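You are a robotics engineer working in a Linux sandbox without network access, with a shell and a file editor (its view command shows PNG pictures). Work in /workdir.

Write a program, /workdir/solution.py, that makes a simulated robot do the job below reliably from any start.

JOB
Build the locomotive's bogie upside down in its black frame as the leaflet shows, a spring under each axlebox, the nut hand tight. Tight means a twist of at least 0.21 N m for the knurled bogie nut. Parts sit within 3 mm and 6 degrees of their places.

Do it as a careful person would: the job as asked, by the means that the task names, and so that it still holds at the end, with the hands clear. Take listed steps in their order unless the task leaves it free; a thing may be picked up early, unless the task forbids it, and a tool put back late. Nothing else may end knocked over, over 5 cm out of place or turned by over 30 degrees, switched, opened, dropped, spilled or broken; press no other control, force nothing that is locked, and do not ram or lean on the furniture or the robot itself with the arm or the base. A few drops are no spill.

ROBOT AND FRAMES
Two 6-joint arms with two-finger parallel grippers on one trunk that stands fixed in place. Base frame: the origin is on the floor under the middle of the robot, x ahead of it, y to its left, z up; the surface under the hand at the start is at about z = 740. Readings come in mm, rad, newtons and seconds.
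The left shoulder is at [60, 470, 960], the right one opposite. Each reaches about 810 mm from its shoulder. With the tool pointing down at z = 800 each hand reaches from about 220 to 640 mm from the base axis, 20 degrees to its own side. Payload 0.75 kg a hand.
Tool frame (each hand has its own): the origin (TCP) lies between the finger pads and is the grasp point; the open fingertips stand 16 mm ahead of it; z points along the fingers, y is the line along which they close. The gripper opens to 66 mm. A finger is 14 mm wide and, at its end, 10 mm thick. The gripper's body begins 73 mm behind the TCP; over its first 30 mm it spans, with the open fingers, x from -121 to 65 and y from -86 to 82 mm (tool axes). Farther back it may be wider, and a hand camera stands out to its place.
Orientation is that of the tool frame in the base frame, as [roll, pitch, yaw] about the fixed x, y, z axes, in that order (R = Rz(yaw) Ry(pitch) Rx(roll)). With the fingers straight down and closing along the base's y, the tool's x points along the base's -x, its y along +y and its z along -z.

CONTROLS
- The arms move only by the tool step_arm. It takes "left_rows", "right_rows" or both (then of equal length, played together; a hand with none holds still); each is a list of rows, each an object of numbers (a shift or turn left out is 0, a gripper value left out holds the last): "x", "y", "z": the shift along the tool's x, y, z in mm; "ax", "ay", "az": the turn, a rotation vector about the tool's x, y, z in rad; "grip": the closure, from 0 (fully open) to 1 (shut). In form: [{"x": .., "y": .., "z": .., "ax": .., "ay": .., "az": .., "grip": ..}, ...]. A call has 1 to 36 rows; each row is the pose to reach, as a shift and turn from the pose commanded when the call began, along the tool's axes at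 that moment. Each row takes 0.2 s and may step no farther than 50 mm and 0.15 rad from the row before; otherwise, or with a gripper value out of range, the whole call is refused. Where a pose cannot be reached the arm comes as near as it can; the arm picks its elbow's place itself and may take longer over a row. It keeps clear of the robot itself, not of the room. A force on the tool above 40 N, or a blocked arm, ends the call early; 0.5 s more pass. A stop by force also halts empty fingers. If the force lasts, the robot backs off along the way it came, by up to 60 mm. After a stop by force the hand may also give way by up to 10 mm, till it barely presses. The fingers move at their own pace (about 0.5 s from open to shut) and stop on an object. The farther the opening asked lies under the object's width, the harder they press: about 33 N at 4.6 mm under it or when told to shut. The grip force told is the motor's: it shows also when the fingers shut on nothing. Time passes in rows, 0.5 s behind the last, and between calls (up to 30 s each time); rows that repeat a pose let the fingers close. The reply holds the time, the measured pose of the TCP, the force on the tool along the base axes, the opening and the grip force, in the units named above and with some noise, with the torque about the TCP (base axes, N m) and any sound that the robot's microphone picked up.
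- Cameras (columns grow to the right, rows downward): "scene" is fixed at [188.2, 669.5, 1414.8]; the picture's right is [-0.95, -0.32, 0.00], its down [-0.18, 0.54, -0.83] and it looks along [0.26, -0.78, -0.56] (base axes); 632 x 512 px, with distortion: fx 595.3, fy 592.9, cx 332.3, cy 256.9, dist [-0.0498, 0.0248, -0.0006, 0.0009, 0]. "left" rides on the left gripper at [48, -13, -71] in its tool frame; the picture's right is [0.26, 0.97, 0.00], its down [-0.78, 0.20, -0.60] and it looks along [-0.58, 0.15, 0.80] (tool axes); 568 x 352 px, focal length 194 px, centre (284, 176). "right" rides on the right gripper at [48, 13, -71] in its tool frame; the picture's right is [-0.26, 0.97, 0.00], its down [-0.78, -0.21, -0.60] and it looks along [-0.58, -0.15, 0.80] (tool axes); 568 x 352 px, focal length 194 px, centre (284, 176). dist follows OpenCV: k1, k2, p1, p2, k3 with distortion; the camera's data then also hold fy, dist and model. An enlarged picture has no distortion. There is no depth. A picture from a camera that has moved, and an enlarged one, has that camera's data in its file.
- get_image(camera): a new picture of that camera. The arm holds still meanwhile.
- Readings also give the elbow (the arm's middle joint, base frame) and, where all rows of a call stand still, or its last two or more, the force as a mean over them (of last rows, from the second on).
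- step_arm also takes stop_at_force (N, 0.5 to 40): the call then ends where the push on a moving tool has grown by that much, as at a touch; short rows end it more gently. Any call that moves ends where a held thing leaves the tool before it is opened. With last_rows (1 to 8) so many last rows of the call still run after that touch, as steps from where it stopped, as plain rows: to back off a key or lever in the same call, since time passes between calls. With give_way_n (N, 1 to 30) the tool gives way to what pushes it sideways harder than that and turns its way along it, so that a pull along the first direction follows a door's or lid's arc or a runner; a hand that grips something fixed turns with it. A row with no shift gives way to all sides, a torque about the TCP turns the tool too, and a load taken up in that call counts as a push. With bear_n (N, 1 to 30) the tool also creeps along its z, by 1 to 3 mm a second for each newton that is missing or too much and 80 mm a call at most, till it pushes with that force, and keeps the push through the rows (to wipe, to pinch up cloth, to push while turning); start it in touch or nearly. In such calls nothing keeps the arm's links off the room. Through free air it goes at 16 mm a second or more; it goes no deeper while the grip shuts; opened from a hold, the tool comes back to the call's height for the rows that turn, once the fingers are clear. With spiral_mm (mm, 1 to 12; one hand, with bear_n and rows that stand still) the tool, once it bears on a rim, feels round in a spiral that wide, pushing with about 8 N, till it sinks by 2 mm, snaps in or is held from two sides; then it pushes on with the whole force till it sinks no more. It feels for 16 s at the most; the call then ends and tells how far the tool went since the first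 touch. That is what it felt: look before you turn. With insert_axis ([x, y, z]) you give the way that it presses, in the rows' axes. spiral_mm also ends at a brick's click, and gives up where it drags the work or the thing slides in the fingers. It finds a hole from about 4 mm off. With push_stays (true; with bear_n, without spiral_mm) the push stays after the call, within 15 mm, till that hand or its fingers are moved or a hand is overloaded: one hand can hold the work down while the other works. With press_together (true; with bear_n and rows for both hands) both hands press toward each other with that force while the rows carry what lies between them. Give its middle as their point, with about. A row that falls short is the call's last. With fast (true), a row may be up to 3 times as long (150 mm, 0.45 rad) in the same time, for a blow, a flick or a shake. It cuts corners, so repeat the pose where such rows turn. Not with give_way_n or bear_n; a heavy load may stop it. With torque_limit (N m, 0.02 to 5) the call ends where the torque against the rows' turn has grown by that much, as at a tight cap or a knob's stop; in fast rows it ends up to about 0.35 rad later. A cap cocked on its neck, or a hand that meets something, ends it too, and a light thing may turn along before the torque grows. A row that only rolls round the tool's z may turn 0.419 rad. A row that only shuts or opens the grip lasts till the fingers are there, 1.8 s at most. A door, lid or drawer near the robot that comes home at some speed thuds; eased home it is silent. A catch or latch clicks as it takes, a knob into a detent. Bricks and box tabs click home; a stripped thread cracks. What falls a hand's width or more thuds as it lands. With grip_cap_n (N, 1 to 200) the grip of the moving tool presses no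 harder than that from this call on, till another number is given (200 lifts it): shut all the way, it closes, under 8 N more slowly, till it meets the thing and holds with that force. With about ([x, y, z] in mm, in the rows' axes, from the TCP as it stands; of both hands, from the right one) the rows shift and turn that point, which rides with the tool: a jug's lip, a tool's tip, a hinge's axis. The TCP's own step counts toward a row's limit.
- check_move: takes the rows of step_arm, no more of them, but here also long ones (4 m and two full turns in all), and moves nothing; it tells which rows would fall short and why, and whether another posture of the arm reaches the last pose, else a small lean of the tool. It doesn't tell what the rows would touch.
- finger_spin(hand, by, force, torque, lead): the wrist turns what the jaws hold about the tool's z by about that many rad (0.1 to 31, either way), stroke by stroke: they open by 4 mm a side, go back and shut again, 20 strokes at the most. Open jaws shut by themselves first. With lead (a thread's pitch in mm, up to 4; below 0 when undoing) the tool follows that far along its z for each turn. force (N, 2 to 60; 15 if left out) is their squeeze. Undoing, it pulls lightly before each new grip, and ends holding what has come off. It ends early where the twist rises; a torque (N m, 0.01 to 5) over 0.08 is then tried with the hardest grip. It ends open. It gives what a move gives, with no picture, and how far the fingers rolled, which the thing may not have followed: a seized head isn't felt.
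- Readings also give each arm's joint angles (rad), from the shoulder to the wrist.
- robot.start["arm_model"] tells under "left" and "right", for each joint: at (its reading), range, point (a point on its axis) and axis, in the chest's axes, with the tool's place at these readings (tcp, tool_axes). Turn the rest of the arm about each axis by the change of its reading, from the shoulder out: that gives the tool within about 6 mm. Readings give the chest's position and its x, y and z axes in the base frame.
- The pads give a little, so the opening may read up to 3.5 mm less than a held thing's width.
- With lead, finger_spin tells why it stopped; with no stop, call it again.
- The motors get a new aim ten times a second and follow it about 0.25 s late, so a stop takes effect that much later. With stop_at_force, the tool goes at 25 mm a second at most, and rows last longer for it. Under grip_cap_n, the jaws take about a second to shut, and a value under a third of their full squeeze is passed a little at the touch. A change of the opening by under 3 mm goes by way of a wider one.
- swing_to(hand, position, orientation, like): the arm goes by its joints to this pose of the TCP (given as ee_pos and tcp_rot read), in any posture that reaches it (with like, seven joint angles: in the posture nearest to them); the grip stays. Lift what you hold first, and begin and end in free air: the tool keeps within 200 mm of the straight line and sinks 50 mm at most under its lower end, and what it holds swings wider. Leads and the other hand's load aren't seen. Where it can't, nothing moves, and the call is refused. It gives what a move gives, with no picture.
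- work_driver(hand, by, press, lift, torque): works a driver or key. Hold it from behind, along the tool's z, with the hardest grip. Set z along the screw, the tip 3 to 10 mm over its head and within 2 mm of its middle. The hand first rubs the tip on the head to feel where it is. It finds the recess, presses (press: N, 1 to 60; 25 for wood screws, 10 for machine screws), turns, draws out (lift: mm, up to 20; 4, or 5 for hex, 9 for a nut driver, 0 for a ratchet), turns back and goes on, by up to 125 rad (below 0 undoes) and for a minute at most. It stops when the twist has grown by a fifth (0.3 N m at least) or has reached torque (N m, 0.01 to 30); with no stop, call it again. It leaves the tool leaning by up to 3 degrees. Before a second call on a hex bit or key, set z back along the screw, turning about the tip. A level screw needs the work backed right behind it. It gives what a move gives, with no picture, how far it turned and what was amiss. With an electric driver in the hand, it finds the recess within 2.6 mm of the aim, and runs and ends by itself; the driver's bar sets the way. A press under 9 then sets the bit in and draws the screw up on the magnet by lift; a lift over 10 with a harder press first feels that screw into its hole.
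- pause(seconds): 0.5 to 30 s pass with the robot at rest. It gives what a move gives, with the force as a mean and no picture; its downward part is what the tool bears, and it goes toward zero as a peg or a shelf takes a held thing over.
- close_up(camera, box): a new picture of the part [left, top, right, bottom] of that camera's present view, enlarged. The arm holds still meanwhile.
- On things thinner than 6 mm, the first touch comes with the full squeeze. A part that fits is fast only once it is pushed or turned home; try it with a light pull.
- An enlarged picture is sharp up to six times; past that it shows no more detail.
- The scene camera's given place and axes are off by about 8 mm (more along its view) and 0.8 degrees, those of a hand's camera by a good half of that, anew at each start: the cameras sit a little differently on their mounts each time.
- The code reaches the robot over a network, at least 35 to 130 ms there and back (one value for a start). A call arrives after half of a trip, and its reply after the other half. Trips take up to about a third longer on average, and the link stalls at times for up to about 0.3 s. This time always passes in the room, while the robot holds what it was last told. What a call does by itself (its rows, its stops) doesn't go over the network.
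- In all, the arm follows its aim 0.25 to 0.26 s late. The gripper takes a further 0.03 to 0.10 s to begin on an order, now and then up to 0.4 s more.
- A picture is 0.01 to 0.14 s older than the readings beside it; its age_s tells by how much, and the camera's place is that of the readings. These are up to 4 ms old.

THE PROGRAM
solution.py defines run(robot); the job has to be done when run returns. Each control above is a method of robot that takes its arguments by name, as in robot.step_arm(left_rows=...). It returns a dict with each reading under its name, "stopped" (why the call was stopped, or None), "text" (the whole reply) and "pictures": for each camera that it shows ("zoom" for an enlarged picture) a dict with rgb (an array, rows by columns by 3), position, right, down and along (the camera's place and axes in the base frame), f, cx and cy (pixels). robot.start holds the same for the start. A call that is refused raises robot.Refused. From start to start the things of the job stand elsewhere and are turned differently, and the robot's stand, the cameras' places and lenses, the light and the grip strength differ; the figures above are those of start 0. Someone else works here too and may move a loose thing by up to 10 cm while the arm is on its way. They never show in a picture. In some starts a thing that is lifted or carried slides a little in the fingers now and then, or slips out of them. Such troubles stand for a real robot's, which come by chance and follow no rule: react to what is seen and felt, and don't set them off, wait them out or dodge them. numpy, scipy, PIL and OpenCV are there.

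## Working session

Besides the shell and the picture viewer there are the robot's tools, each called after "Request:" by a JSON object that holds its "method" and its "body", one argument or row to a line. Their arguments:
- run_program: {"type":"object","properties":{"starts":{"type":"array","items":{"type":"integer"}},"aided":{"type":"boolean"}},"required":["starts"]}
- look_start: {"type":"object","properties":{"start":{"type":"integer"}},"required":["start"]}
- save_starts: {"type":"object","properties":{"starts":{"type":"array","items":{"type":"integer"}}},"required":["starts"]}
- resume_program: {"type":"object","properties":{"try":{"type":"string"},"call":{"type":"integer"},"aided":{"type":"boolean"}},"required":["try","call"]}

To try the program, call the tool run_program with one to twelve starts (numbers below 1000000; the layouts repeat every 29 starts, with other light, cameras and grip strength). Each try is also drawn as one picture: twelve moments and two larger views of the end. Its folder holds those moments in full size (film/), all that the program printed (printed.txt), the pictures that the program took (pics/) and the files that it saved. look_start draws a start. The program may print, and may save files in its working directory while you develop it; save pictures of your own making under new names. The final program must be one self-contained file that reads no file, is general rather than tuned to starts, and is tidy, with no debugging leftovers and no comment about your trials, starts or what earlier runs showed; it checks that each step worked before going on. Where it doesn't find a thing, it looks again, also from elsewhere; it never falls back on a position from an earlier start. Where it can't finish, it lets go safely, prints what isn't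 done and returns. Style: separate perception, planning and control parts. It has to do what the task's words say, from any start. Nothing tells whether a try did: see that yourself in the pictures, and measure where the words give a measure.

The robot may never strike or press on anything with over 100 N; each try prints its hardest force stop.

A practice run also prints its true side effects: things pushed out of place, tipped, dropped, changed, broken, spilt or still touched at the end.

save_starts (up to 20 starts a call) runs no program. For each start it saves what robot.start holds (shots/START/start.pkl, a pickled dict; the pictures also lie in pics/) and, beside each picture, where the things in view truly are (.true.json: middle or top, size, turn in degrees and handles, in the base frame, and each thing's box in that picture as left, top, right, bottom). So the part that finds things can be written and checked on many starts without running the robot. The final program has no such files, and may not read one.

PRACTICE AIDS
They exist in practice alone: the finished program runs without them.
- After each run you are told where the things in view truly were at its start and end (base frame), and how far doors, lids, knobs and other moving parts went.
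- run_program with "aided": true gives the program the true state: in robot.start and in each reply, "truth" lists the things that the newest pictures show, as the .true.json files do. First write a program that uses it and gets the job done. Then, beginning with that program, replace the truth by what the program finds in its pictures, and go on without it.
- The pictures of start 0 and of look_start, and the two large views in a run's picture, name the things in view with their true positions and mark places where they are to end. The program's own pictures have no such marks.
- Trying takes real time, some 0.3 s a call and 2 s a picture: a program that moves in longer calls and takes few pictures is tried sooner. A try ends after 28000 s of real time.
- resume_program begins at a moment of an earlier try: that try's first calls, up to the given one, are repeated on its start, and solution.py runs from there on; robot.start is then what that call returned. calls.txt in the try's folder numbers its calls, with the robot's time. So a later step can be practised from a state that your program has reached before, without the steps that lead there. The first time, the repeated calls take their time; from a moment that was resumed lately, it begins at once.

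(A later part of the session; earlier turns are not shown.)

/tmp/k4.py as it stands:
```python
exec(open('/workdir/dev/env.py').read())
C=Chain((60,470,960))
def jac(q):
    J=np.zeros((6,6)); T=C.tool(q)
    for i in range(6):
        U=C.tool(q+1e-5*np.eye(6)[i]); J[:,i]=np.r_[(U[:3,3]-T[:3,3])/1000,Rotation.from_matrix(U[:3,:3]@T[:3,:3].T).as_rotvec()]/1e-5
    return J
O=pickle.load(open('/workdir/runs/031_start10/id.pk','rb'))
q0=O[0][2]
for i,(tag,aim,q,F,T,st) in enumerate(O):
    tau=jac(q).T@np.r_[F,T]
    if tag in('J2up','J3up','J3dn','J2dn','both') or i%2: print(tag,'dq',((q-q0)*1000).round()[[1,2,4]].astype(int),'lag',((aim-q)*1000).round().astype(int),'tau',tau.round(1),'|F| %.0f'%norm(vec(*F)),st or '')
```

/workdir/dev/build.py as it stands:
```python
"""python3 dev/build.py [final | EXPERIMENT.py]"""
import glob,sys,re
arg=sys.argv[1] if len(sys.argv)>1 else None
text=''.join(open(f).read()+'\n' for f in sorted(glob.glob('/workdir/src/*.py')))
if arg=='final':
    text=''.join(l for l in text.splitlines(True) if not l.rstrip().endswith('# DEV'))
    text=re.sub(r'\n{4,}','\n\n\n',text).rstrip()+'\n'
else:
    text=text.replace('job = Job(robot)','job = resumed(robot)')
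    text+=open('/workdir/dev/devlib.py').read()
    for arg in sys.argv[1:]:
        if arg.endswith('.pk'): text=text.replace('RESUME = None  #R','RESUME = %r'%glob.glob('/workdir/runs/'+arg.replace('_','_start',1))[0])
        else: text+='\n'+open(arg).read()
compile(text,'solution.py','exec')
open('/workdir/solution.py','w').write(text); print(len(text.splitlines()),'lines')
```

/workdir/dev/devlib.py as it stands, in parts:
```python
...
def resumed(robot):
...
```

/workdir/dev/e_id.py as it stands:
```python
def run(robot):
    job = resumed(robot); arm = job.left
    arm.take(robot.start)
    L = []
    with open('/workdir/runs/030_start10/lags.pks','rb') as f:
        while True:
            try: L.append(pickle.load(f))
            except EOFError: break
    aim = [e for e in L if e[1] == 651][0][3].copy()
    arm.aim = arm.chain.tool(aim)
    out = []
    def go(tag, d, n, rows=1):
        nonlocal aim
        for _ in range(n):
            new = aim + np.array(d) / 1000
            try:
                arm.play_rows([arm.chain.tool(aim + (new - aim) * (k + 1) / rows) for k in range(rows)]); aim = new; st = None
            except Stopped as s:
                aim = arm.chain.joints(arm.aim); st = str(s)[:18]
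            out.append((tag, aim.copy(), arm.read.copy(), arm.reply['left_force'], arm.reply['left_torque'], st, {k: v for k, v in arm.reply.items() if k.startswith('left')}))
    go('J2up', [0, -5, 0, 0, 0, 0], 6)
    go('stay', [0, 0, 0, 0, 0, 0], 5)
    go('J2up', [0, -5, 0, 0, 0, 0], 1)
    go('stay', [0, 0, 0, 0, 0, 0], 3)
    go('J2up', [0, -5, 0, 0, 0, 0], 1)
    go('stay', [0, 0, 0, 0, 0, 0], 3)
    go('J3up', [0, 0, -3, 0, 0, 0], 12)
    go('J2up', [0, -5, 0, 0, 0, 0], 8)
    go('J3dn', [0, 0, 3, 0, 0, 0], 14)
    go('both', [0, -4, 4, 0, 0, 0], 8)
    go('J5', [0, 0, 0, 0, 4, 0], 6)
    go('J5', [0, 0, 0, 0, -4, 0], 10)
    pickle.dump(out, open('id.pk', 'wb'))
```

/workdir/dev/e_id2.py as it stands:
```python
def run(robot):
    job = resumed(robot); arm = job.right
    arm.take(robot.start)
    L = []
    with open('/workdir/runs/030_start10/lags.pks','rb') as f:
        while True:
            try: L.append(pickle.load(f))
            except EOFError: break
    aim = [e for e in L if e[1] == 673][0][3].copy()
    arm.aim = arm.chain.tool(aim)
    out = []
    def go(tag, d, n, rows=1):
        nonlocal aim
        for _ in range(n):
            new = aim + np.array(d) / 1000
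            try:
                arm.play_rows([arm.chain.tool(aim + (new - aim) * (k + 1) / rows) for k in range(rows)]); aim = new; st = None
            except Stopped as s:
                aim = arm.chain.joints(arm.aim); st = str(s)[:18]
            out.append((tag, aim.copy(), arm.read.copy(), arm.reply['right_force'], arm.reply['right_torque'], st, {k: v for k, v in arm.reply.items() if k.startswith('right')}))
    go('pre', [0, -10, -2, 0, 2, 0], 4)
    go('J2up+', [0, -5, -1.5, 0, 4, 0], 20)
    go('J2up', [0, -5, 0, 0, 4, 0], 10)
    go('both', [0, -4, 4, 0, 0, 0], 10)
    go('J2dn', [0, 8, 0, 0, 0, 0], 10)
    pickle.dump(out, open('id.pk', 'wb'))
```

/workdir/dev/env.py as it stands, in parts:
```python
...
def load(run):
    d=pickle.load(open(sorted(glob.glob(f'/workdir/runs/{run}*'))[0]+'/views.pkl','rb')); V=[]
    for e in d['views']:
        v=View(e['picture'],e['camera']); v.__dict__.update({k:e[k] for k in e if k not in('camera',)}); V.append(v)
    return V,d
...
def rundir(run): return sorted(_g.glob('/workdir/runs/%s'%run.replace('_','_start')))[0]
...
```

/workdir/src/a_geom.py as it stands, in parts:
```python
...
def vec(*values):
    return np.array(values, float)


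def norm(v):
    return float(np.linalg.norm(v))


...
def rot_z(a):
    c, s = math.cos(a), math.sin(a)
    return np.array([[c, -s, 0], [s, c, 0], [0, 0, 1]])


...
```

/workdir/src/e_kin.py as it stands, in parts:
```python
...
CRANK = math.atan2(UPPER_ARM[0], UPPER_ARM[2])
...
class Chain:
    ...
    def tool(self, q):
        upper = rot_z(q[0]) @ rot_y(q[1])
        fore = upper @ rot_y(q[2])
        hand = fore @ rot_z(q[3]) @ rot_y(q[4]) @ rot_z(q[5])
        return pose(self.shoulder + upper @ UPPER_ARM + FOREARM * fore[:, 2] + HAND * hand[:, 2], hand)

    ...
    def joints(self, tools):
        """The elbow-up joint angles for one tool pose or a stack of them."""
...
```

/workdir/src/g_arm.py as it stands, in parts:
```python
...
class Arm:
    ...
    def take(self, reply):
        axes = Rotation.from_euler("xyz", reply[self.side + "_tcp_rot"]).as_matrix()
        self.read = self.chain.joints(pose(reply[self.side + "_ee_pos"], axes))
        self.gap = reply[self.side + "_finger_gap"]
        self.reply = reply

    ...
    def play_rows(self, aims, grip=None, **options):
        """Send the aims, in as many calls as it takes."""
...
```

Request:
{"method": "resume_program", "body": {
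  "try": "030_start10",
  "call": 651,
  "aided": false
}}

```text
start 10: the program ran to its end; ended at 963 s after 77 calls; force stops 0; side effects: bg wheels1 is still touched; picture: runs/032_start10/film.png
truly, at the start (base frame, mm): bogie frame middle [523.0, -347.0, 779.0], turned -12.0 degrees; bogie spring middle [514.0, 219.0, 757.0], turned 65.0 degrees; bronze axlebox middle [467.0, -126.0, 761.0], turned -25.0 degrees; bogie spring middle [379.0, 62.0, 757.0], turned -115.0 degrees; bronze axlebox middle [447.0, 199.0, 761.0], turned 52.0 degrees; bogie spring middle [326.0, 95.0, 747.0], turned 71.0 degrees; bronze axlebox middle [477.0, -175.0, 751.0], turned 144.0 degrees; bogie spring middle [413.0, -165.0, 747.0], turned -15.0 degrees; bronze axlebox middle [349.0, -168.0, 751.0], turned 1.0 degrees; wheel set middle [598.0, 220.0, 783.0], turned 90.0 degrees; wheel set middle [545.0, 64.0, 791.0], turned -90.0 degrees; keep plate middle [525.0, -50.0, 764.0], turned 0.0 degrees; thick washer middle [387.0, -45.0, 760.0], turned -90.0 degrees; knurled bogie nut middle [342.0, -104.0, 752.0], turned 3.0 degrees; bogie parts board middle [487.0, 45.0, 766.0], turned -90.0 degrees; bogie leaflet middle [766.0, -187.0, 873.0], turned -83.0 degrees
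truly, at the end (base frame, mm): bogie frame middle [533.0, -351.0, 779.0], turned -8.0 degrees; bogie spring middle [596.0, -330.0, 761.0], turned -94.0 degrees; bronze axlebox middle [588.0, -389.0, 779.0], turned -8.0 degrees; bronze axlebox middle [596.0, -330.0, 779.0], turned -9.0 degrees; bronze axlebox middle [477.0, -314.0, 779.0], turned 172.0 degrees; bronze axlebox middle [469.0, -373.0, 779.0], turned -8.0 degrees; wheel set middle [598.0, 220.0, 783.0], turned 90.0 degrees; wheel set middle [552.0, 63.0, 881.0], turned -90.0 degrees; keep plate middle [525.0, -50.0, 764.0], turned 0.0 degrees; thick washer middle [387.0, -45.0, 760.0], turned -90.0 degrees; knurled bogie nut middle [342.0, -104.0, 752.0], turned 3.0 degrees; bogie parts board middle [487.0, 45.0, 766.0], turned -90.0 degrees; whistle bowl middle [577.0, 345.0, 799.0], turned -90.0 degrees; whistle disc middle [509.0, 343.0, 758.0], turned -90.0 degrees; bogie leaflet middle [766.0, -187.0, 873.0], turned -83.0 degrees; green t-shirt middle [507.0, -609.0, 773.0]
```

```bash
cd /workdir && cat > /tmp/k5.py <<'E'
exec(open('/tmp/k4.py').read().split("O=pickle")[0])
O=pickle.load(open('/workdir/runs/032_start10/id.pk','rb'))
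print(O[0][6])
for i,(tag,aim,q,F,T,st,r) in enumerate(O):
    j=r['left_joint angles']; qj=vec(-j[0],j[1],j[3],-j[4],j[5],-j[6])
    e=vec(*r['left_elbow'])-C.shoulder; q2=math.atan2(np.hypot(*e[:2]),e[2])-CRANK
    rad_=rot_z(q[0]).T@F
    print(tag,'q',(qj*1000).round()[[1,2,4]].astype(int),'%.1f'%(q2*1000),'lag',((aim-qj)*1000).round().astype(int),'F',rad_.round(0),'T',(rot_z(q[0]).T@T).round(1),st or '')
E
python3 /tmp/k5.py | sed 's/  */ /g'
```

```text
{'left_ee_pos': [545.8, 64.0, 817.4], 'left_tcp_rot': [-2.637, 0.136, -3.096], 'left_force': [11.4, -7.6, -12.2], 'left_torque': [0.03, -0.24, 0.03], 'left_finger_gap': 12.8, 'left_grip_force': 19.8, 'left_joint angles': [0.597, 0.908, 0.0, 1.028, 0.44, 0.84, 0.37], 'left_elbow': [286.5, 318.1, 1098.4], "left joints allow a turn about the tool's z of": [3.316, -2.618]}
J2up q [ 908 1028 840] 903.8 lag [ 3 -48 2 -1 -9 3] F [ 14. 0. -12.] T [ 0.2 -0.2 0. ] 
J2up q [ 908 1025 848] 903.8 lag [ 3 -53 5 -1 -17 5] F [ 5. -0. -12.] T [-0. -0.2 0.1] 
J2up q [ 895 1028 838] 899.8 lag [ 3 -45 2 2 -7 3] F [ 24. -0. -10.] T [ 0.1 0.2 -0.1] 
J2up q [ 894 1028 841] 889.5 lag [ 1 -49 2 2 -10 3] F [ 13. -0. -12.] T [ 0. -0.2 0.1] 
J2up q [ 890 1026 845] 891.6 lag [ 1 -50 4 -3 -14 5] F [ 5. 1. -12.] T [-0. -0.2 0.1] 
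J2up q [ 885 1026 848] 887.0 lag [ 1 -50 4 -3 -17 3] F [ 12. -0. -12.] T [ 0.2 -0.1 0. ] 
stay q [ 881 1026 843] 875.3 lag [ 1 -46 4 -3 -12 3] F [ 21. 0. -12.] T [ 0.1 0.2 -0.2] 
stay q [ 881 1026 843] 875.3 lag [ 1 -46 4 -3 -12 3] F [ 19. 0. -11.] T [ 0.1 0.3 -0.1] 
stay q [ 881 1026 843] 875.3 lag [ 1 -46 4 -3 -12 3] F [ 19. -0. -11.] T [ 0. 0.2 -0.1] 
stay q [ 880 1026 843] 875.3 lag [ 1 -45 4 -3 -12 3] F [ 17. -0. -11.] T [ 0.1 0.2 -0.1] 
stay q [ 880 1026 843] 875.3 lag [ 1 -45 4 -3 -12 3] F [ 17. 0. -10.] T [ 0.1 0.2 -0.1] 
J2up q [ 876 1026 841] 865.9 lag [ 1 -46 4 2 -10 -4] F [ 24. 0. -11.] T [ 0.1 0.3 -0.2] 
stay q [ 876 1026 841] 865.9 lag [ 1 -46 4 2 -10 -2] F [ 23. -0. -10.] T [-0. 0.1 -0.1] 
stay q [ 874 1028 841] 870.0 lag [ 1 -44 2 2 -10 -2] F [ 23. 0. -11.] T [-0.1 0.2 -0. ] 
stay q [ 874 1028 841] 870.7 lag [ 1 -44 2 2 -10 -2] F [ 21. -0. -10.] T [-0. 0.1 -0.1] 
J2up q [ 873 1028 845] 870.7 lag [ 1 -48 2 -1 -14 7] F [ 6. 0. -12.] T [-0.1 -0.2 0.1] 
stay q [ 873 1026 846] 870.7 lag [ 1 -48 4 -1 -15 7] F [ 7. -0. -12.] T [-0. -0.2 0.1] 
stay q [ 873 1026 846] 870.7 lag [ 1 -48 4 -1 -15 7] F [ 7. 1. -12.] T [-0. -0.1 0.1] 
stay q [ 871 1026 846] 870.7 lag [ 1 -46 4 -1 -15 7] F [ 9. -0. -11.] T [-0. -0.2 0.1] 
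J3up q [ 871 1026 843] 868.8 lag [ 1 -46 1 4 -12 -2] F [ 16. -1. -11.] T [ 0.1 0. -0.1] 
J3up q [ 871 1021 848] 868.8 lag [ 1 -46 3 4 -17 -2] F [ 3. -0. -11.] T [ 0. -0.2 0.1] 
J3up q [ 869 1021 841] 868.8 lag [ 1 -44 0 -3 -10 3] F [ 14. 1. -10.] T [-0.1 0.3 -0.1] 
J3up q [ 869 1016 843] 868.8 lag [ 1 -44 2 -6 -12 8] F [ 1. 1. -11.] T [-0.1 -0.2 0.1] 
J3up q [ 869 1012 838] 868.8 lag [ 1 -44 3 -1 -7 1] F [21. 1. -9.] T [ 0.1 0.2 -0.1] 
J3up q [ 869 1012 838] 868.8 lag [ 1 -44 0 -1 -7 1] F [ 13. -0. -10.] T [ 0. -0.1 0. ] 
J3up q [ 867 1009 843] 868.8 lag [ 1 -42 0 -1 -12 5] F [ 1. 0. -10.] T [-0. -0.2 0.1] 
J3up q [ 867 1005 845] 868.5 lag [ 1 -42 1 -3 -14 7] F [ 1. 0. -11.] T [-0.1 -0.2 0.1] 
J3up q [ 867 1005 843] 861.3 lag [ 1 -42 -2 1 -12 0] F [ 1. -0. -9.] T [ 0.1 0.1 -0.1] 
J3up q [867 998 845] 861.3 lag [ 1 -42 2 1 -14 0] F [ 0. -0. -11.] T [ 0. -0.2 0.1] 
J3up q [867 991 850] 861.3 lag [ -1 -42 6 1 -19 3] F [ -1. 0. -10.] T [-0.1 -0.2 0.1] 
J3up q [866 991 841] 861.3 lag [ -1 -41 3 -1 -10 7] F [22. -0. -8.] T [-0.1 0.2 -0. ] 
J2up q [866 998 838] 850.6 lag [ -1 -46 -4 1 -7 1] F [ 12. 0. -12.] T [ 0. -0.2 0.1] 
J2up q [862 997 843] 862.5 lag [ -1 -47 -3 2 -12 -2] F [ 17. 1. -10.] T [ 0.1 0.2 -0.1] 
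J2up q [862 991 850] 862.5 lag [ -1 -52 3 2 -19 0] F [ 5. -1. -13.] T [-0.1 -0.2 0.1] 
J2up q [853 991 843] 860.4 lag [ -1 -48 3 -3 -12 5] F [ 20. 0. -10.] T [-0.1 0.2 -0.1] 
J2up q [848 991 843] 847.6 lag [ -1 -48 3 -1 -12 0] F [ 16. -1. -11.] T [ 0.1 -0.1 0. ] 
J2up q [841 991 841] 843.2 lag [ -1 -46 3 -1 -10 5] F [24. -0. -9.] T [-0. 0.3 -0.1] 
J2up q [833 997 840] 833.7 lag [ -1 -43 -3 2 -9 0] F [25. 0. -9.] T [ 0.1 0.2 -0.1] 
J2up q [833 997 843] 833.7 lag [ -1 -48 -3 2 -12 1] F [ 11. 0. -12.] T [ 0. -0.2 0.1] 
J3dn q [833 997 846] 833.7 lag [ -1 -48 0 2 -15 3] F [ 18. -0. -10.] T [-0. 0.3 -0.1] 
J3dn q [ 826 1005 838] 823.5 lag [ -1 -41 -5 4 -7 -2] F [27. -0. -8.] T [ 0.1 0.2 -0.1] 
J3dn q [ 824 1011 834] 817.2 lag [ -1 -39 -8 4 -3 -2] F [27. 0. -9.] T [ 0. 0.2 -0.1] 
J3dn q [ 824 1014 843] 817.2 lag [ -1 -39 -8 4 -12 0] F [ 2. -0. -11.] T [-0.1 -0.2 0.2] 
J3dn q [ 822 1014 841] 817.2 lag [ -1 -37 -5 4 -10 -2] F [19. 0. -8.] T [ 0. 0.3 -0.1] 
J3dn q [ 822 1014 841] 820.8 lag [ -1 -37 -2 4 -10 -2] F [16. -0. -9.] T [ 0.1 0.2 -0.1] 
J3dn q [ 822 1018 836] 820.8 lag [ -1 -37 -3 2 -5 3] F [16. 0. -8.] T [-0.1 0. 0. ] 
J3dn q [ 820 1018 836] 820.8 lag [ -1 -35 0 2 -5 3] F [13. -0. -8.] T [ 0.1 -0.2 0.1] 
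J3dn q [ 820 1023 834] 827.5 lag [ -1 -35 -2 4 -3 0] F [17. 0. -8.] T [0.1 0. 0. ] 
J3dn q [ 820 1023 836] 818.8 lag [ -1 -35 1 4 -5 -2] F [15. 0. -8.] T [ 0.1 -0. 0. ] 
J3dn q [ 820 1023 841] 818.8 lag [ -1 -35 4 2 -10 -2] F [11. 0. -7.] T [-0. -0.1 0. ] 
J3dn q [ 819 1028 841] 818.8 lag [ -1 -34 2 2 -10 -2] F [21. -0. -7.] T [-0. 0.3 -0.1] 
J3dn q [ 819 1031 841] 818.8 lag [ -1 -34 2 4 -10 -4] F [ 7. 0. -9.] T [ 0. -0.2 0.1] 
J3dn q [ 819 1031 845] 811.2 lag [ -1 -34 5 2 -14 -4] F [ 8. 0. -8.] T [-0. 0.1 -0. ] 
both q [ 819 1033 845] 811.2 lag [ -1 -38 7 2 -14 -4] F [17. -0. -8.] T [-0. 0.1 -0. ] 
both q [ 817 1038 843] 811.2 lag [ -1 -40 6 4 -12 -4] F [22. -0. -8.] T [ 0. 0.2 -0. ] 
both q [ 817 1040 843] 811.2 lag [ -1 -44 8 4 -12 -4] F [23. -0. -9.] T [ 0. 0.2 -0. ] 
both q [ 817 1044 843] 811.2 lag [ -1 -48 8 4 -12 -4] F [ 25. 1. -10.] T [-0. 0.1 -0.1] 
both q [ 812 1047 843] 813.6 lag [ -1 -47 9 4 -12 -4] F [24. -1. -9.] T [-0. -0. 0.] 
both q [ 806 1054 843] 801.9 lag [ -1 -45 6 4 -12 -4] F [25. -1. -9.] T [ 0.1 -0. 0.1] 
both q [ 805 1054 843] 799.4 lag [ -1 -48 10 4 -12 -4] F [ 25. -1. -10.] T [-0. -0. 0.] 
both q [ 801 1061 843] 793.9 lag [ -1 -48 7 4 -12 -4] F [ 25. -0. -10.] T [ 0. 0.1 -0. ] 
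J5 q [ 794 1072 840] 787.6 lag [ -1 -41 -4 4 -5 -6] F [25. 1. -9.] T [ 0.1 0.3 -0.1] 
J5 q [ 794 1072 848] 787.6 lag [ -1 -41 -4 2 -9 -4] F [ 10. -1. -11.] T [-0.1 -0.2 0.1] 
J5 q [ 792 1072 848] 787.6 lag [ -1 -39 -4 2 -5 -4] F [ 18. 0. -10.] T [-0. -0. 0.] 
J5 q [ 792 1070 859] 787.6 lag [ -1 -39 -2 1 -12 0] F [ 1. -0. -12.] T [-0. -0.2 0.1] 
J5 q [ 792 1070 860] 787.6 lag [ -1 -39 -2 1 -9 0] F [ 10. -0. -10.] T [-0.1 -0.1 0.1] 
J5 q [ 792 1070 867] 787.6 lag [ -1 -39 -2 1 -12 0] F [ 2. 1. -11.] T [-0.1 -0.2 0.2] 
J5 q [ 791 1065 869] 789.3 lag [ -1 -38 3 1 -18 0] F [ 5. -0. -8.] T [-0.1 0. 0. ] 
J5 q [ 791 1066 866] 789.3 lag [ -1 -38 2 1 -19 1] F [18. -0. -8.] T [ 0. 0.2 -0.2] 
J5 q [ 791 1066 860] 790.7 lag [ -1 -38 2 1 -17 1] F [15. 1. -7.] T [-0. 0.3 -0.2] 
J5 q [ 791 1066 857] 790.7 lag [ -1 -38 2 1 -18 5] F [16. 1. -9.] T [-0. 0.2 -0.1] 
J5 q [ 789 1066 855] 790.7 lag [ -1 -36 2 2 -20 1] F [ 9. -1. -8.] T [ 0.1 0.2 -0.1] 
J5 q [ 789 1066 846] 786.3 lag [ -1 -36 2 -5 -15 5] F [19. 0. -7.] T [ 0. 0.3 -0.1] 
J5 q [ 789 1072 834] 786.3 lag [ -1 -36 -4 1 -7 -2] F [21. 1. -7.] T [ 0.1 0.2 -0.1] 
J5 q [ 787 1070 834] 786.3 lag [ -1 -34 -2 1 -11 3] F [ -0. 1. -10.] T [-0. -0.2 0.1] 
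J5 q [ 787 1070 834] 786.3 lag [ -1 -34 -2 1 -15 3] F [-1. -1. -9.] T [ 0. -0.2 0.1] 
J5 q [ 787 1066 834] 790.8 lag [ -1 -34 2 2 -19 0] F [-2. -1. -8.] T [ 0.2 -0.2 0.1] 
```

```bash
cd /workdir && python3 - <<'E'
s=open('dev/e_id.py').read()
s=s.replace("arm = job.left","arm = job.right").replace("e[1] == 651","e[1] == 673").replace("'left_force'","'right_force'").replace("'left_torque'","'right_torque'").replace("startswith('left')","startswith('right')")
a=s.index("    go('J2up', [0, -5, 0, 0, 0, 0], 6)"); b=s.index("    pickle.dump")
s=s[:a]+"""    go('pre', [0, -10, -2, 0, 2, 0], 4)
    go('J2up+', [0, -5, -1.5, 0, 4, 0], 20)
    go('J2up', [0, -5, 0, 0, 4, 0], 10)
    go('both', [0, -4, 4, 0, 0, 0], 10)
    go('J2dn', [0, 8, 0, 0, 0, 0], 10)
"""+s[b:]
open('dev/e_id2.py','w').write(s)
E
python3 dev/build.py 020_10/job_0635.pk dev/e_id2.py
```

```text
2559 lines
```

Request:
{"method": "resume_program", "body": {
  "try": "030_start10",
  "call": 674,
  "aided": false
}}

```text
start 10: the program ran to its end; ended at 987 s after 54 calls; force stops 3, the hardest at 40 N; side effects: bg wheels1 is still touched; bg wheels1 does not stay where it was left; picture: runs/033_start10/film.png
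truly, at the start (base frame, mm): bogie frame middle [523.0, -347.0, 779.0], turned -12.0 degrees; bogie spring middle [514.0, 219.0, 757.0], turned 65.0 degrees; bronze axlebox middle [467.0, -126.0, 761.0], turned -25.0 degrees; bogie spring middle [379.0, 62.0, 757.0], turned -115.0 degrees; bronze axlebox middle [447.0, 199.0, 761.0], turned 52.0 degrees; bogie spring middle [326.0, 95.0, 747.0], turned 71.0 degrees; bronze axlebox middle [477.0, -175.0, 751.0], turned 144.0 degrees; bogie spring middle [413.0, -165.0, 747.0], turned -15.0 degrees; bronze axlebox middle [349.0, -168.0, 751.0], turned 1.0 degrees; wheel set middle [598.0, 220.0, 783.0], turned 90.0 degrees; wheel set middle [545.0, 64.0, 791.0], turned -90.0 degrees; keep plate middle [525.0, -50.0, 764.0], turned 0.0 degrees; thick washer middle [387.0, -45.0, 760.0], turned -90.0 degrees; knurled bogie nut middle [342.0, -104.0, 752.0], turned 3.0 degrees; bogie parts board middle [487.0, 45.0, 766.0], turned -90.0 degrees; bogie leaflet middle [766.0, -187.0, 873.0], turned -83.0 degrees
truly, at the end (base frame, mm): bogie frame middle [533.0, -351.0, 779.0], turned -8.0 degrees; bogie spring middle [596.0, -330.0, 761.0], turned -94.0 degrees; bronze axlebox middle [588.0, -389.0, 779.0], turned -8.0 degrees; bronze axlebox middle [596.0, -330.0, 779.0], turned -9.0 degrees; bronze axlebox middle [477.0, -314.0, 779.0], turned 172.0 degrees; bronze axlebox middle [469.0, -373.0, 779.0], turned -8.0 degrees; wheel set middle [598.0, 220.0, 783.0], turned 90.0 degrees; wheel set middle [442.0, 30.0, 815.0], turned -180.0 degrees; keep plate middle [525.0, -50.0, 764.0], turned 0.0 degrees; thick washer middle [387.0, -45.0, 760.0], turned -90.0 degrees; knurled bogie nut middle [342.0, -104.0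, 752.0], turned 3.0 degrees; bogie parts board middle [487.0, 45.0, 766.0], turned -90.0 degrees; valve bonnet middle [513.0, 465.0, 768.0], turned -90.0 degrees; pivot pin middle [510.0, 530.0, 761.0], turned -90.0 degrees; whistle disc middle [509.0, 343.0, 758.0], turned -90.0 degrees; copper washer middle [513.0, 400.0, 759.0], turned -90.0 degrees
```

```bash
cd /workdir && cat > /tmp/k6.py <<'E'
exec(open('/tmp/k4.py').read().split("O=pickle")[0])
import sys
O=pickle.load(open(rundir(sys.argv[1])+'/id.pk','rb'))
for i,(tag,aim,q,F,T,st,r) in enumerate(O):
    j=r['right_joint angles']; qj=vec(j[0],j[1],j[3],j[4],j[5],j[6])
    rad_=rot_z(q[0]).T@F
    print(tag,vec(*r['right_ee_pos']).round(),(qj*1000).round()[[1,2,4]].astype(int),'lag',((aim-qj)*1000).round().astype(int)[[1,2,4]],'F',rad_.round(0),st or '')
E
python3 /tmp/k6.py 033_10 | sed 's/  */ /g; s/\. / /g'
```

```text
pre [440 48 793.] [ 918 1126 613] lag [-13 -1 -1] F [-5 0 -0.] 
pre [440 48 793.] [ 918 1124 618] lag [-23 -1 -4] F [-0 0 -5.] 
pre [440 48 793.] [ 918 1124 618] lag [-33 -3 -2] F [ 2 -0 -7.] 
pre [441 47 793.] [ 918 1124 621] lag [-43 -5 -3] F [ 7 -1 -10.] 
J2up+ [441 47 793.] [ 916 1124 621] lag [-46 -7 1] F [ 15 -0 -12.] 
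J2up+ [440 46 793.] [ 916 1124 628] lag [-51 -8 -2] F [ 9 0 -13.] 
J2up+ [440 45 794.] [ 915 1122 637] lag [-55 -8 -7] F [ 5 -1 -15.] 
J2up+ [441 46 799.] [ 908 1121 639] lag [-53 -8 -5] F [ 10 -0 -14.] 
J2up+ [442 47 802.] [ 904 1119 641] lag [-54 -8 -3] F [ 6 1 -14.] 
J2up+ [442 47 806.] [ 899 1115 649] lag [-54 -5 -7] F [ 5 0 -13.] 
J2up+ [443 47 808.] [ 895 1114 649] lag [-55 -6 -3] F [ 16 0 -16.] 
J2up+ [442 47 808.] [ 895 1114 651] lag [-60 -7 -1] F [ 14 1 -16.] 
J2up+ [443 47 810.] [ 895 1110 660] lag [-65 -5 -6] F [ 25 -0 -18.] 
J2up+ [444 46 810.] [ 894 1110 660] lag [-69 -6 -2] F [ 14 0 -18.] 
J2up+ [443 46 810.] [ 894 1110 667] lag [-74 -8 -5] F [ 19 -0 -21.] 
J2up+ [444 46 811.] [ 892 1110 667] lag [-77 -9 -1] F [ 33 1 -21.] 
J2up+ [444 45 811.] [ 892 1110 670] lag [-82 -11 0] F [ 29 1 -23.] 
J2up+ [443 44 812.] [ 892 1107 679] lag [-87 -9 -5] F [ 24 0 -24.] 
J2up+ [444 45 814.] [ 890 1098 688] lag [-90 -2 -10] F [ 25 1 -24.] 
J2up+ [445 45 815.] [ 890 1100 682] lag [-2 3 -1] F [-2 -1 -1.] stopped in row 1 (
J2up+ [444 44 814.] [ 890 1100 691] lag [-7 2 -6] F [-6 -1 -3.] 
J2up+ [444 44 814.] [ 890 1100 693] lag [-12 0 -4] F [ 8 -0 -5.] 
J2up+ [444 44 813.] [ 890 1100 693] lag [-17 -1 0] F [ 9 0 -7.] 
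J2up+ [444 43 813.] [ 890 1100 695] lag [-22 -3 2] F [13 0 -8.] 
J2up [444 42 813.] [ 890 1101 698] lag [-27 -4 3] F [ 14 1 -10.] 
J2up [443 42 813.] [ 890 1101 703] lag [-32 -4 2] F [ 11 -0 -11.] 
J2up [443 41 813.] [ 888 1101 710] lag [-35 -4 -1] F [ 9 -0 -11.] 
J2up [443 40 813.] [ 888 1100 714] lag [-40 -3 -1] F [ 10 -0 -13.] 
J2up [443 40 815.] [ 885 1100 717] lag [-42 -3 0] F [ 12 0 -14.] 
J2up [443 39 817.] [ 881 1100 723] lag [-43 -3 -2] F [ 10 0 -13.] 
J2up [444 40 822.] [ 874 1100 724] lag [-41 -3 1] F [ 16 0 -13.] 
J2up [444 40 825.] [ 869 1100 730] lag [-41 -3 -1] F [ 16 0 -13.] 
J2up [444 39 826.] [ 866 1100 737] lag [-43 -3 -4] F [ 7 0 -14.] 
J2up [444 39 829.] [ 860 1100 740] lag [-42 -3 -3] F [ 9 1 -13.] 
both [444 39 830.] [ 859 1100 744] lag [-45 1 -7] F [ 8 0 -13.] 
both [444 39 834.] [ 853 1100 744] lag [-43 5 -7] F [ 20 0 -12.] 
both [444 39 836.] [ 846 1103 744] lag [-40 6 -7] F [ 23 -0 -11.] 
both [444 39 838.] [ 843 1105 744] lag [-41 8 -7] F [ 23 0 -12.] 
both [443 38 838.] [ 840 1110 744] lag [-42 7 -7] F [ 24 -0 -11.] 
both [444 38 840.] [ 836 1110 744] lag [-42 11 -7] F [ 23 0 -13.] 
both [443 36 840.] [ 831 1122 742] lag [-41 3 -5] F [ 20 -0 -12.] 
both [443 36 842.] [ 826 1122 742] lag [-40 7 -5] F [ 23 1 -12.] 
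both [443 35 842.] [ 822 1129 742] lag [-40 4 -5] F [ 24 1 -11.] 
both [442 34 844.] [ 817 1136 742] lag [-39 1 -5] F [ 24 1 -11.] 
J2dn [441 33 842.] [ 815 1141 740] lag [-29 -4 -3] F [ 11 -0 -10.] 
J2dn [442 34 843.] [ 815 1143 733] lag [-21 -6 4] F [16 1 -8.] 
J2dn [442 32 842.] [ 815 1143 742] lag [-13 -6 -5] F [-5 0 -4.] 
J2dn [441 33 842.] [ 815 1143 738] lag [-5 -6 -1] F [-4 -0 -3.] 
J2dn [442 33 842.] [ 815 1145 735] lag [ 3 -8 2] F [ 4 0 -1.] 
J2dn [441 33 840.] [ 819 1145 735] lag [ 7 -8 2] F [-3 0 -0.] 
J2dn [440 31 833.] [ 829 1145 740] lag [ 5 -8 -3] F [-15 -0 -2.] 
J2dn [440 30 827.] [ 838 1145 740] lag [ 4 -8 -3] F [-8 -1 -0.] 
J2dn [440 30 825.] [ 841 1145 738] lag [ 9 -8 -1] F [-4 -0 -1.] 
J2dn [439 29 819.] [ 850 1145 737] lag [ 8 -8 0] F [-6 -1 0.] 
```

```bash
cd /workdir && cat > dev/e_id3.py <<'E'
def run(robot):
    job = resumed(robot); arm = job.right
    arm.take(robot.start)
    L = []
    with open('/workdir/runs/030_start10/lags.pks','rb') as f:
        while True:
            try: L.append(pickle.load(f))
            except EOFError: break
    aim = [e for e in L if e[1] == 673][0][3].copy()
    arm.aim = arm.chain.tool(aim)
    home = arm.read.copy(); home[1] -= 0.015
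    def play(qs):
        try: arm.play_rows([arm.chain.tool(q) for q in qs]); return ''
        except Stopped as s: return 'STOP' + str(s)[15:17]
    def ramp(offsets, j3=0.0):
        base = arm.chain.joints(arm.aim)
        return play([base + vec(0, -d, -j3 * max(d - 50, 0), 0, d * 0.5 * (d > 50), 0) / 1000 for d in offsets])
    def back():
        base, goal = arm.chain.joints(arm.aim), home + vec(0, 5, -4, 0, 0, 0) / 1000
        play([base + (goal - base) * s for s in np.arange(1, 6) / 5])
    plans = dict(jump8=[50 + 8 * k for k in range(9)], r13=[13 * k for k in range(1, 10)], r30=[30, 60, 90, 115], r60=[60, 115], r4=[20, 40] + [44 + 4 * k for k in range(18)],
                 dither=[30] + [42 + 8 * k + 10 * (k % 2) for k in range(10)])
    for name, offsets in plans.items():
        res = []
        for j3 in (0, 0.3):
            for _ in range(5):
                z = arm.tool[2, 3]; st = ramp(offsets, j3); F = norm(vec(*arm.reply['right_force']))
                res.append('%.0f/%.0f%s' % (arm.tool[2, 3] - z, F, st)); back()
        print(name, *res, arm.tool[:3, 3].round(), arm.gap)
E
python3 dev/build.py 020_10/job_0635.pk dev/e_id3.py
```

```text
2562 lines
```

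Request:
{"method": "resume_program", "body": {
  "try": "030_start10",
  "call": 674,
  "aided": false
}}

```text
start 10: the program ran to its end; ended at 1165 s after 120 calls; force stops 57, the hardest at 40 N; side effects: bg wheels1 is still touched; picture: runs/034_start10/film.png
truly, at the start (base frame, mm): bogie frame middle [523.0, -347.0, 779.0], turned -12.0 degrees; bogie spring middle [514.0, 219.0, 757.0], turned 65.0 degrees; bronze axlebox middle [467.0, -126.0, 761.0], turned -25.0 degrees; bogie spring middle [379.0, 62.0, 757.0], turned -115.0 degrees; bronze axlebox middle [447.0, 199.0, 761.0], turned 52.0 degrees; bogie spring middle [326.0, 95.0, 747.0], turned 71.0 degrees; bronze axlebox middle [477.0, -175.0, 751.0], turned 144.0 degrees; bogie spring middle [413.0, -165.0, 747.0], turned -15.0 degrees; bronze axlebox middle [349.0, -168.0, 751.0], turned 1.0 degrees; wheel set middle [598.0, 220.0, 783.0], turned 90.0 degrees; wheel set middle [545.0, 64.0, 791.0], turned -90.0 degrees; keep plate middle [525.0, -50.0, 764.0], turned 0.0 degrees; thick washer middle [387.0, -45.0, 760.0], turned -90.0 degrees; knurled bogie nut middle [342.0, -104.0, 752.0], turned 3.0 degrees; bogie parts board middle [487.0, 45.0, 766.0], turned -90.0 degrees; bogie leaflet middle [766.0, -187.0, 873.0], turned -83.0 degrees
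truly, at the end (base frame, mm): bogie frame middle [533.0, -351.0, 779.0], turned -8.0 degrees; bronze axlebox middle [588.0, -389.0, 779.0], turned -8.0 degrees; bronze axlebox middle [596.0, -330.0, 779.0], turned -9.0 degrees; bronze axlebox middle [477.0, -314.0, 779.0], turned 172.0 degrees; bronze axlebox middle [469.0, -373.0, 779.0], turned -8.0 degrees; wheel set middle [598.0, 220.0, 783.0], turned 90.0 degrees; wheel set middle [443.0, 49.0, 794.0], turned 180.0 degrees; keep plate middle [525.0, -50.0, 764.0], turned 0.0 degrees; thick washer middle [387.0, -45.0, 760.0], turned -90.0 degrees; knurled bogie nut middle [342.0, -104.0, 752.0], turned 3.0 degrees; bogie parts board middle [487.0, 45.0, 766.0], turned -90.0 degrees; whistle disc middle [509.0, 343.0, 758.0], turned -90.0 degrees; valve bonnet middle [513.0, 465.0, 768.0], turned -90.0 degrees; pivot pin middle [510.0, 530.0, 761.0], turned -90.0 degrees; whistle bowl middle [577.0, 345.0, 799.0], turned -90.0 degrees; copper washer middle [513.0, 400.0, 759.0], turned -90.0 degrees
jump8 28/32 1/3STOP7  -1/8STOP5  -2/7STOP5  -1/7STOP5  0/4STOP6  -1/4STOP7  -3/6STOP7  -1/3STOP4  -0/2STOP7  [445.  48. 800.] 12.7
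r13 -2/7STOP9  -2/6STOP9  -2/9STOP8  -2/6STOP7  -2/6STOP8  -1/3STOP8  -1/5STOP9  -3/8STOP8  1/7STOP9  -2/3STOP8  [445.  49. 801.] 12.7
r30 -3/6STOP4  -4/3STOP4  -2/2STOP4  -3/7STOP4  -2/1STOP4  -2/3STOP4  -2/1STOP4  -2/5STOP4  -2/6STOP4  -1/1STOP4  [444.  49. 799.] 12.7
r60 -2/5STOP2  -3/4STOP2  -3/3STOP2  -2/1STOP2  -3/6STOP2  -3/5STOP2  -2/2STOP2  -1/3STOP2  -4/5STOP2  2/3STOP2  [446.  49. 801.] 12.7
r4 -4/8STOP9  2/8STOP14 8/2STOP16 5/4STOP17 5/7STOP15 0/6STOP13 -3/4STOP14 -2/6STOP11 39/27 44/18 [445.  48. 801.] 12.7
dither -3/7STOP9  -3/2STOP7  -2/4STOP7  -2/4STOP7  -2/5STOP6  0/2STOP9  1/5STOP8  -3/3STOP8  -1/4STOP9  -2/4STOP9  [444.  48. 800.] 12.7
```

```bash
cd /workdir && grep -n "Kind(" src/b_shapes.py | cut -c1-200; cat > dev/e_id4.py <<'E'
def run(robot):
    job = resumed(robot); arm = job.right
    arm.take(robot.start)
    L = []
    with open('/workdir/runs/030_start10/lags.pks','rb') as f:
        while True:
            try: L.append(pickle.load(f))
            except EOFError: break
    aim = [e for e in L if e[1] == 673][0][3].copy()
    arm.aim = arm.chain.tool(aim)
    def play(qs):
        try: arm.play_rows([arm.chain.tool(q) for q in qs]); return ''
        except Stopped as s: return 'STOP' + str(s)[15:17]
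    def by(d, step=0.03):
        base, d = arm.chain.joints(arm.aim), np.array(d, float); n = math.ceil(np.abs(d / (1, 1, 1, 2.5, 2.5, 2.5)).max() / step)
        return play([base + d * k / n for k in range(1, n + 1)])
    def j2(): return arm.reply['right_joint angles'][1]
    def M(q):
        re = 306 * math.sin(q[1] + CRANK); rw = re + 300 * math.sin(q[1] + q[2]); rt = norm(arm.chain.tool(q)[:2, 3] - arm.chain.shoulder[:2])
        return 're %.0f rw %.0f rt %.0f z %.0f M %.1f' % (re, rw, rt, arm.chain.tool(q)[2, 3], (9.8 * (0.91 * re + 0.77 * rw + 0.34 * rt) + 4.2 * rt) / 1000)
    def test(tag):
        res = []; home = j2(); q = arm.read.copy()
        for rate in (0.013, 0.03, 0.013, 0.005):
            a = j2(); st = by([0, -0.1, 0, 0, 0, 0], rate); up = arm.chain.joints(arm.aim)[1] - j2()
            res.append('%.0f/%.0fN%s' % (1000 * (a - j2()), norm(vec(*arm.reply['right_force'])), st))
            by([0, home + 0.003 - arm.chain.joints(arm.aim)[1], 0, 0, 0, 0]); dn = arm.chain.joints(arm.aim)[1] - j2()
            if not st: res[-1] += '(%.0f,%.0f)' % (up * 1000, dn * 1000)
        print(tag, q[[1, 2, 4]], M(q), *res)
    print(by([0, 0, -0.15, 0, 0.15, 0], 0.015), arm.tool[:3, 3], arm.reply['right_force'])
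    print(by([0, 0, -0.15, 0, 0.15, 0], 0.015), arm.tool[:3, 3], arm.reply['right_force'])
    print(by([0, 0, -0.12, 0.48, 0.6, 0], 0.02), arm.tool[:3, 3], arm.reply['right_force']); test('vertical')
    print(by([0, 0, 0, 0, 0.35, 0])); test('in20')
    print(by([0, 0, 0, 0, 0.2, 0])); test('in32')
    for k in range(4):
        print(by([0, -0.17, 0, 0, 0, 0], 0.008), by([0, 0.045, 0.2, 0, -0.1, 0])); test('tucked')
        by([0, 0, 0.04, 0, -0.9, 0]); test('out'); by([0, 0, -0.04, 0, 0.9, 0])
E
python3 dev/build.py 020_10/job_0635.pk dev/e_id4.py
```

```text
181:FRAME = Kind("frame", frame_shape(), "red", 1, 10.0, [(EZ, HALF)], TWOFOLD)
182:SPRING = Kind("spring", spring_shape(), "steel", 4, 0.0, [(EZ, 0), (EX, HALF)], ROUND_BOTH_WAYS)
183:AXLEBOX = Kind("axlebox", axlebox_shape(), "bronze", 4, 0.5, [(EZ, HALF), (EY, WHOLE), (EX, WHOLE), (-EZ, HALF)], TWOFOLD)
184:WHEEL_SET = Kind("wheel set", wheel_set_shape(), "green", 2, 4.2, [(EX, HALF), (EZ, 0)], ROUND_BOTH_WAYS)
185:KEEP_PLATE = Kind("keep plate", keep_plate_shape(), "steel", 1, 2.2, [(EZ, HALF), (-EZ, HALF)], TWOFOLD)
186:WASHER = Kind("washer", washer_shape(), "steel", 1, 0.1, [(EZ, 0)], ROUND_BOTH_WAYS)
187:NUT = Kind("nut", nut_shape(), "brass", 1, 0.6, [(EZ, 0), (EX, WHOLE), (-EZ, 0)], ROUND)
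2569 lines
```

Request:
{"method": "resume_program", "body": {
  "try": "030_start10",
  "call": 674,
  "aided": false
}}

```text
start 10: the program ran to its end; ended at 1184 s after 109 calls; force stops 3, the hardest at 40 N; side effects: bg wheels1 is still touched; picture: runs/035_start10/film.png
truly, at the start (base frame, mm): bogie frame middle [523.0, -347.0, 779.0], turned -12.0 degrees; bogie spring middle [514.0, 219.0, 757.0], turned 65.0 degrees; bronze axlebox middle [467.0, -126.0, 761.0], turned -25.0 degrees; bogie spring middle [379.0, 62.0, 757.0], turned -115.0 degrees; bronze axlebox middle [447.0, 199.0, 761.0], turned 52.0 degrees; bogie spring middle [326.0, 95.0, 747.0], turned 71.0 degrees; bronze axlebox middle [477.0, -175.0, 751.0], turned 144.0 degrees; bogie spring middle [413.0, -165.0, 747.0], turned -15.0 degrees; bronze axlebox middle [349.0, -168.0, 751.0], turned 1.0 degrees; wheel set middle [598.0, 220.0, 783.0], turned 90.0 degrees; wheel set middle [545.0, 64.0, 791.0], turned -90.0 degrees; keep plate middle [525.0, -50.0, 764.0], turned 0.0 degrees; thick washer middle [387.0, -45.0, 760.0], turned -90.0 degrees; knurled bogie nut middle [342.0, -104.0, 752.0], turned 3.0 degrees; bogie parts board middle [487.0, 45.0, 766.0], turned -90.0 degrees; bogie leaflet middle [766.0, -187.0, 873.0], turned -83.0 degrees
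truly, at the end (base frame, mm): bogie frame middle [533.0, -351.0, 779.0], turned -8.0 degrees; bronze axlebox middle [588.0, -389.0, 779.0], turned -8.0 degrees; bronze axlebox middle [596.0, -330.0, 779.0], turned -9.0 degrees; bronze axlebox middle [477.0, -314.0, 779.0], turned 172.0 degrees; bogie spring middle [469.0, -373.0, 761.0], turned 23.0 degrees; bronze axlebox middle [469.0, -373.0, 779.0], turned -8.0 degrees; wheel set middle [598.0, 220.0, 783.0], turned 90.0 degrees; wheel set middle [245.0, -167.0, 899.0], turned 173.0 degrees; keep plate middle [525.0, -50.0, 764.0], turned 0.0 degrees; thick washer middle [387.0, -45.0, 760.0], turned -90.0 degrees; valve bonnet middle [513.0, 465.0, 768.0], turned -90.0 degrees; pivot pin middle [510.0, 530.0, 761.0], turned -90.0 degrees; copper washer middle [513.0, 400.0, 759.0], turned -90.0 degrees; whistle disc middle [509.0, 343.0, 758.0], turned -90.0 degrees; bogie parts board middle [487.0, 45.0, 766.0], turned -90.0 degrees; whistle parts board middle [549.0, 515.0, 753.0], turned -90.0 degrees
 [458.99  53.05 828.34] [-10.2, -16.1, -2.2]
 [471.35  55.08 871.31] [-9.8, -16.4, -3.4]
 [364.23  18.41 871.  ] [-6.3, -10.7, -4.5]
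vertical [0.93 0.72 1.5 ] re 276 rw 575 rt 574 z 870 M 11.1 7/5NSTOP6  2/6NSTOP4  61/33N(-38,8) 54/29N(-38,8)

in20 [0.94 0.73 1.84] re 277 rw 576 rt 504 z 873 M 10.6 68/21N(-40,3) 56/16N(-41,-0) 63/32N(-37,9) 57/31N(-34,-4)

in32 [0.95 0.74 2.03] re 279 rw 577 rt 468 z 886 M 10.4 68/23N(-36,9) 50/15N(-41,7) 63/31N(-30,9) 59/24N(-32,2)
 
tucked [0.82 0.94 1.94] re 260 rw 555 rt 450 z 898 M 9.9 62/27N(-31,7) 65/21N(-28,10) 67/26N(-23,5) 63/24N(-32,2)
out [0.82 0.98 1.05] re 261 rw 553 rt 610 z 860 M 11.1 67/24N(-37,9) 5/4NSTOP4  60/18N(-37,5) 54/24N(-41,5)
 
tucked [0.69 1.16 1.84] re 238 rw 526 rt 423 z 899 M 9.3 61/14N(-31,10) 62/20N(-28,11) 60/17N(-29,8) 59/16N(-33,3)
out [0.7  1.19 0.96] re 239 rw 524 rt 582 z 867 M 10.5 65/19N(-36,8) 54/13N(-38,5) 59/16N(-36,10) 52/16N(-38,3)
 
tucked [0.56 1.35 1.74] re 211 rw 493 rt 395 z 906 M 8.6 61/15N(-30,8) 68/15N(-24,10) 63/14N(-27,8) 60/12N(-32,7)
out [0.57 1.39 0.85] re 212 rw 489 rt 553 z 877 M 9.8 67/17N(-32,7) 61/16N(-32,9) 55/14N(-36,7) 63/20N(-30,9)
 
tucked [0.44 1.55 1.64] re 182 rw 457 rt 363 z 908 M 7.8 69/15N(-25,8) 68/15N(-24,13) 68/17N(-19,8) 73/15N(-19,13)
out [0.44 1.58 0.76] re 183 rw 452 rt 521 z 886 M 9.0 70/18N(-29,5) 68/16N(-27,10) 59/13N(-31,6) 67/17N(-27,3)
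```

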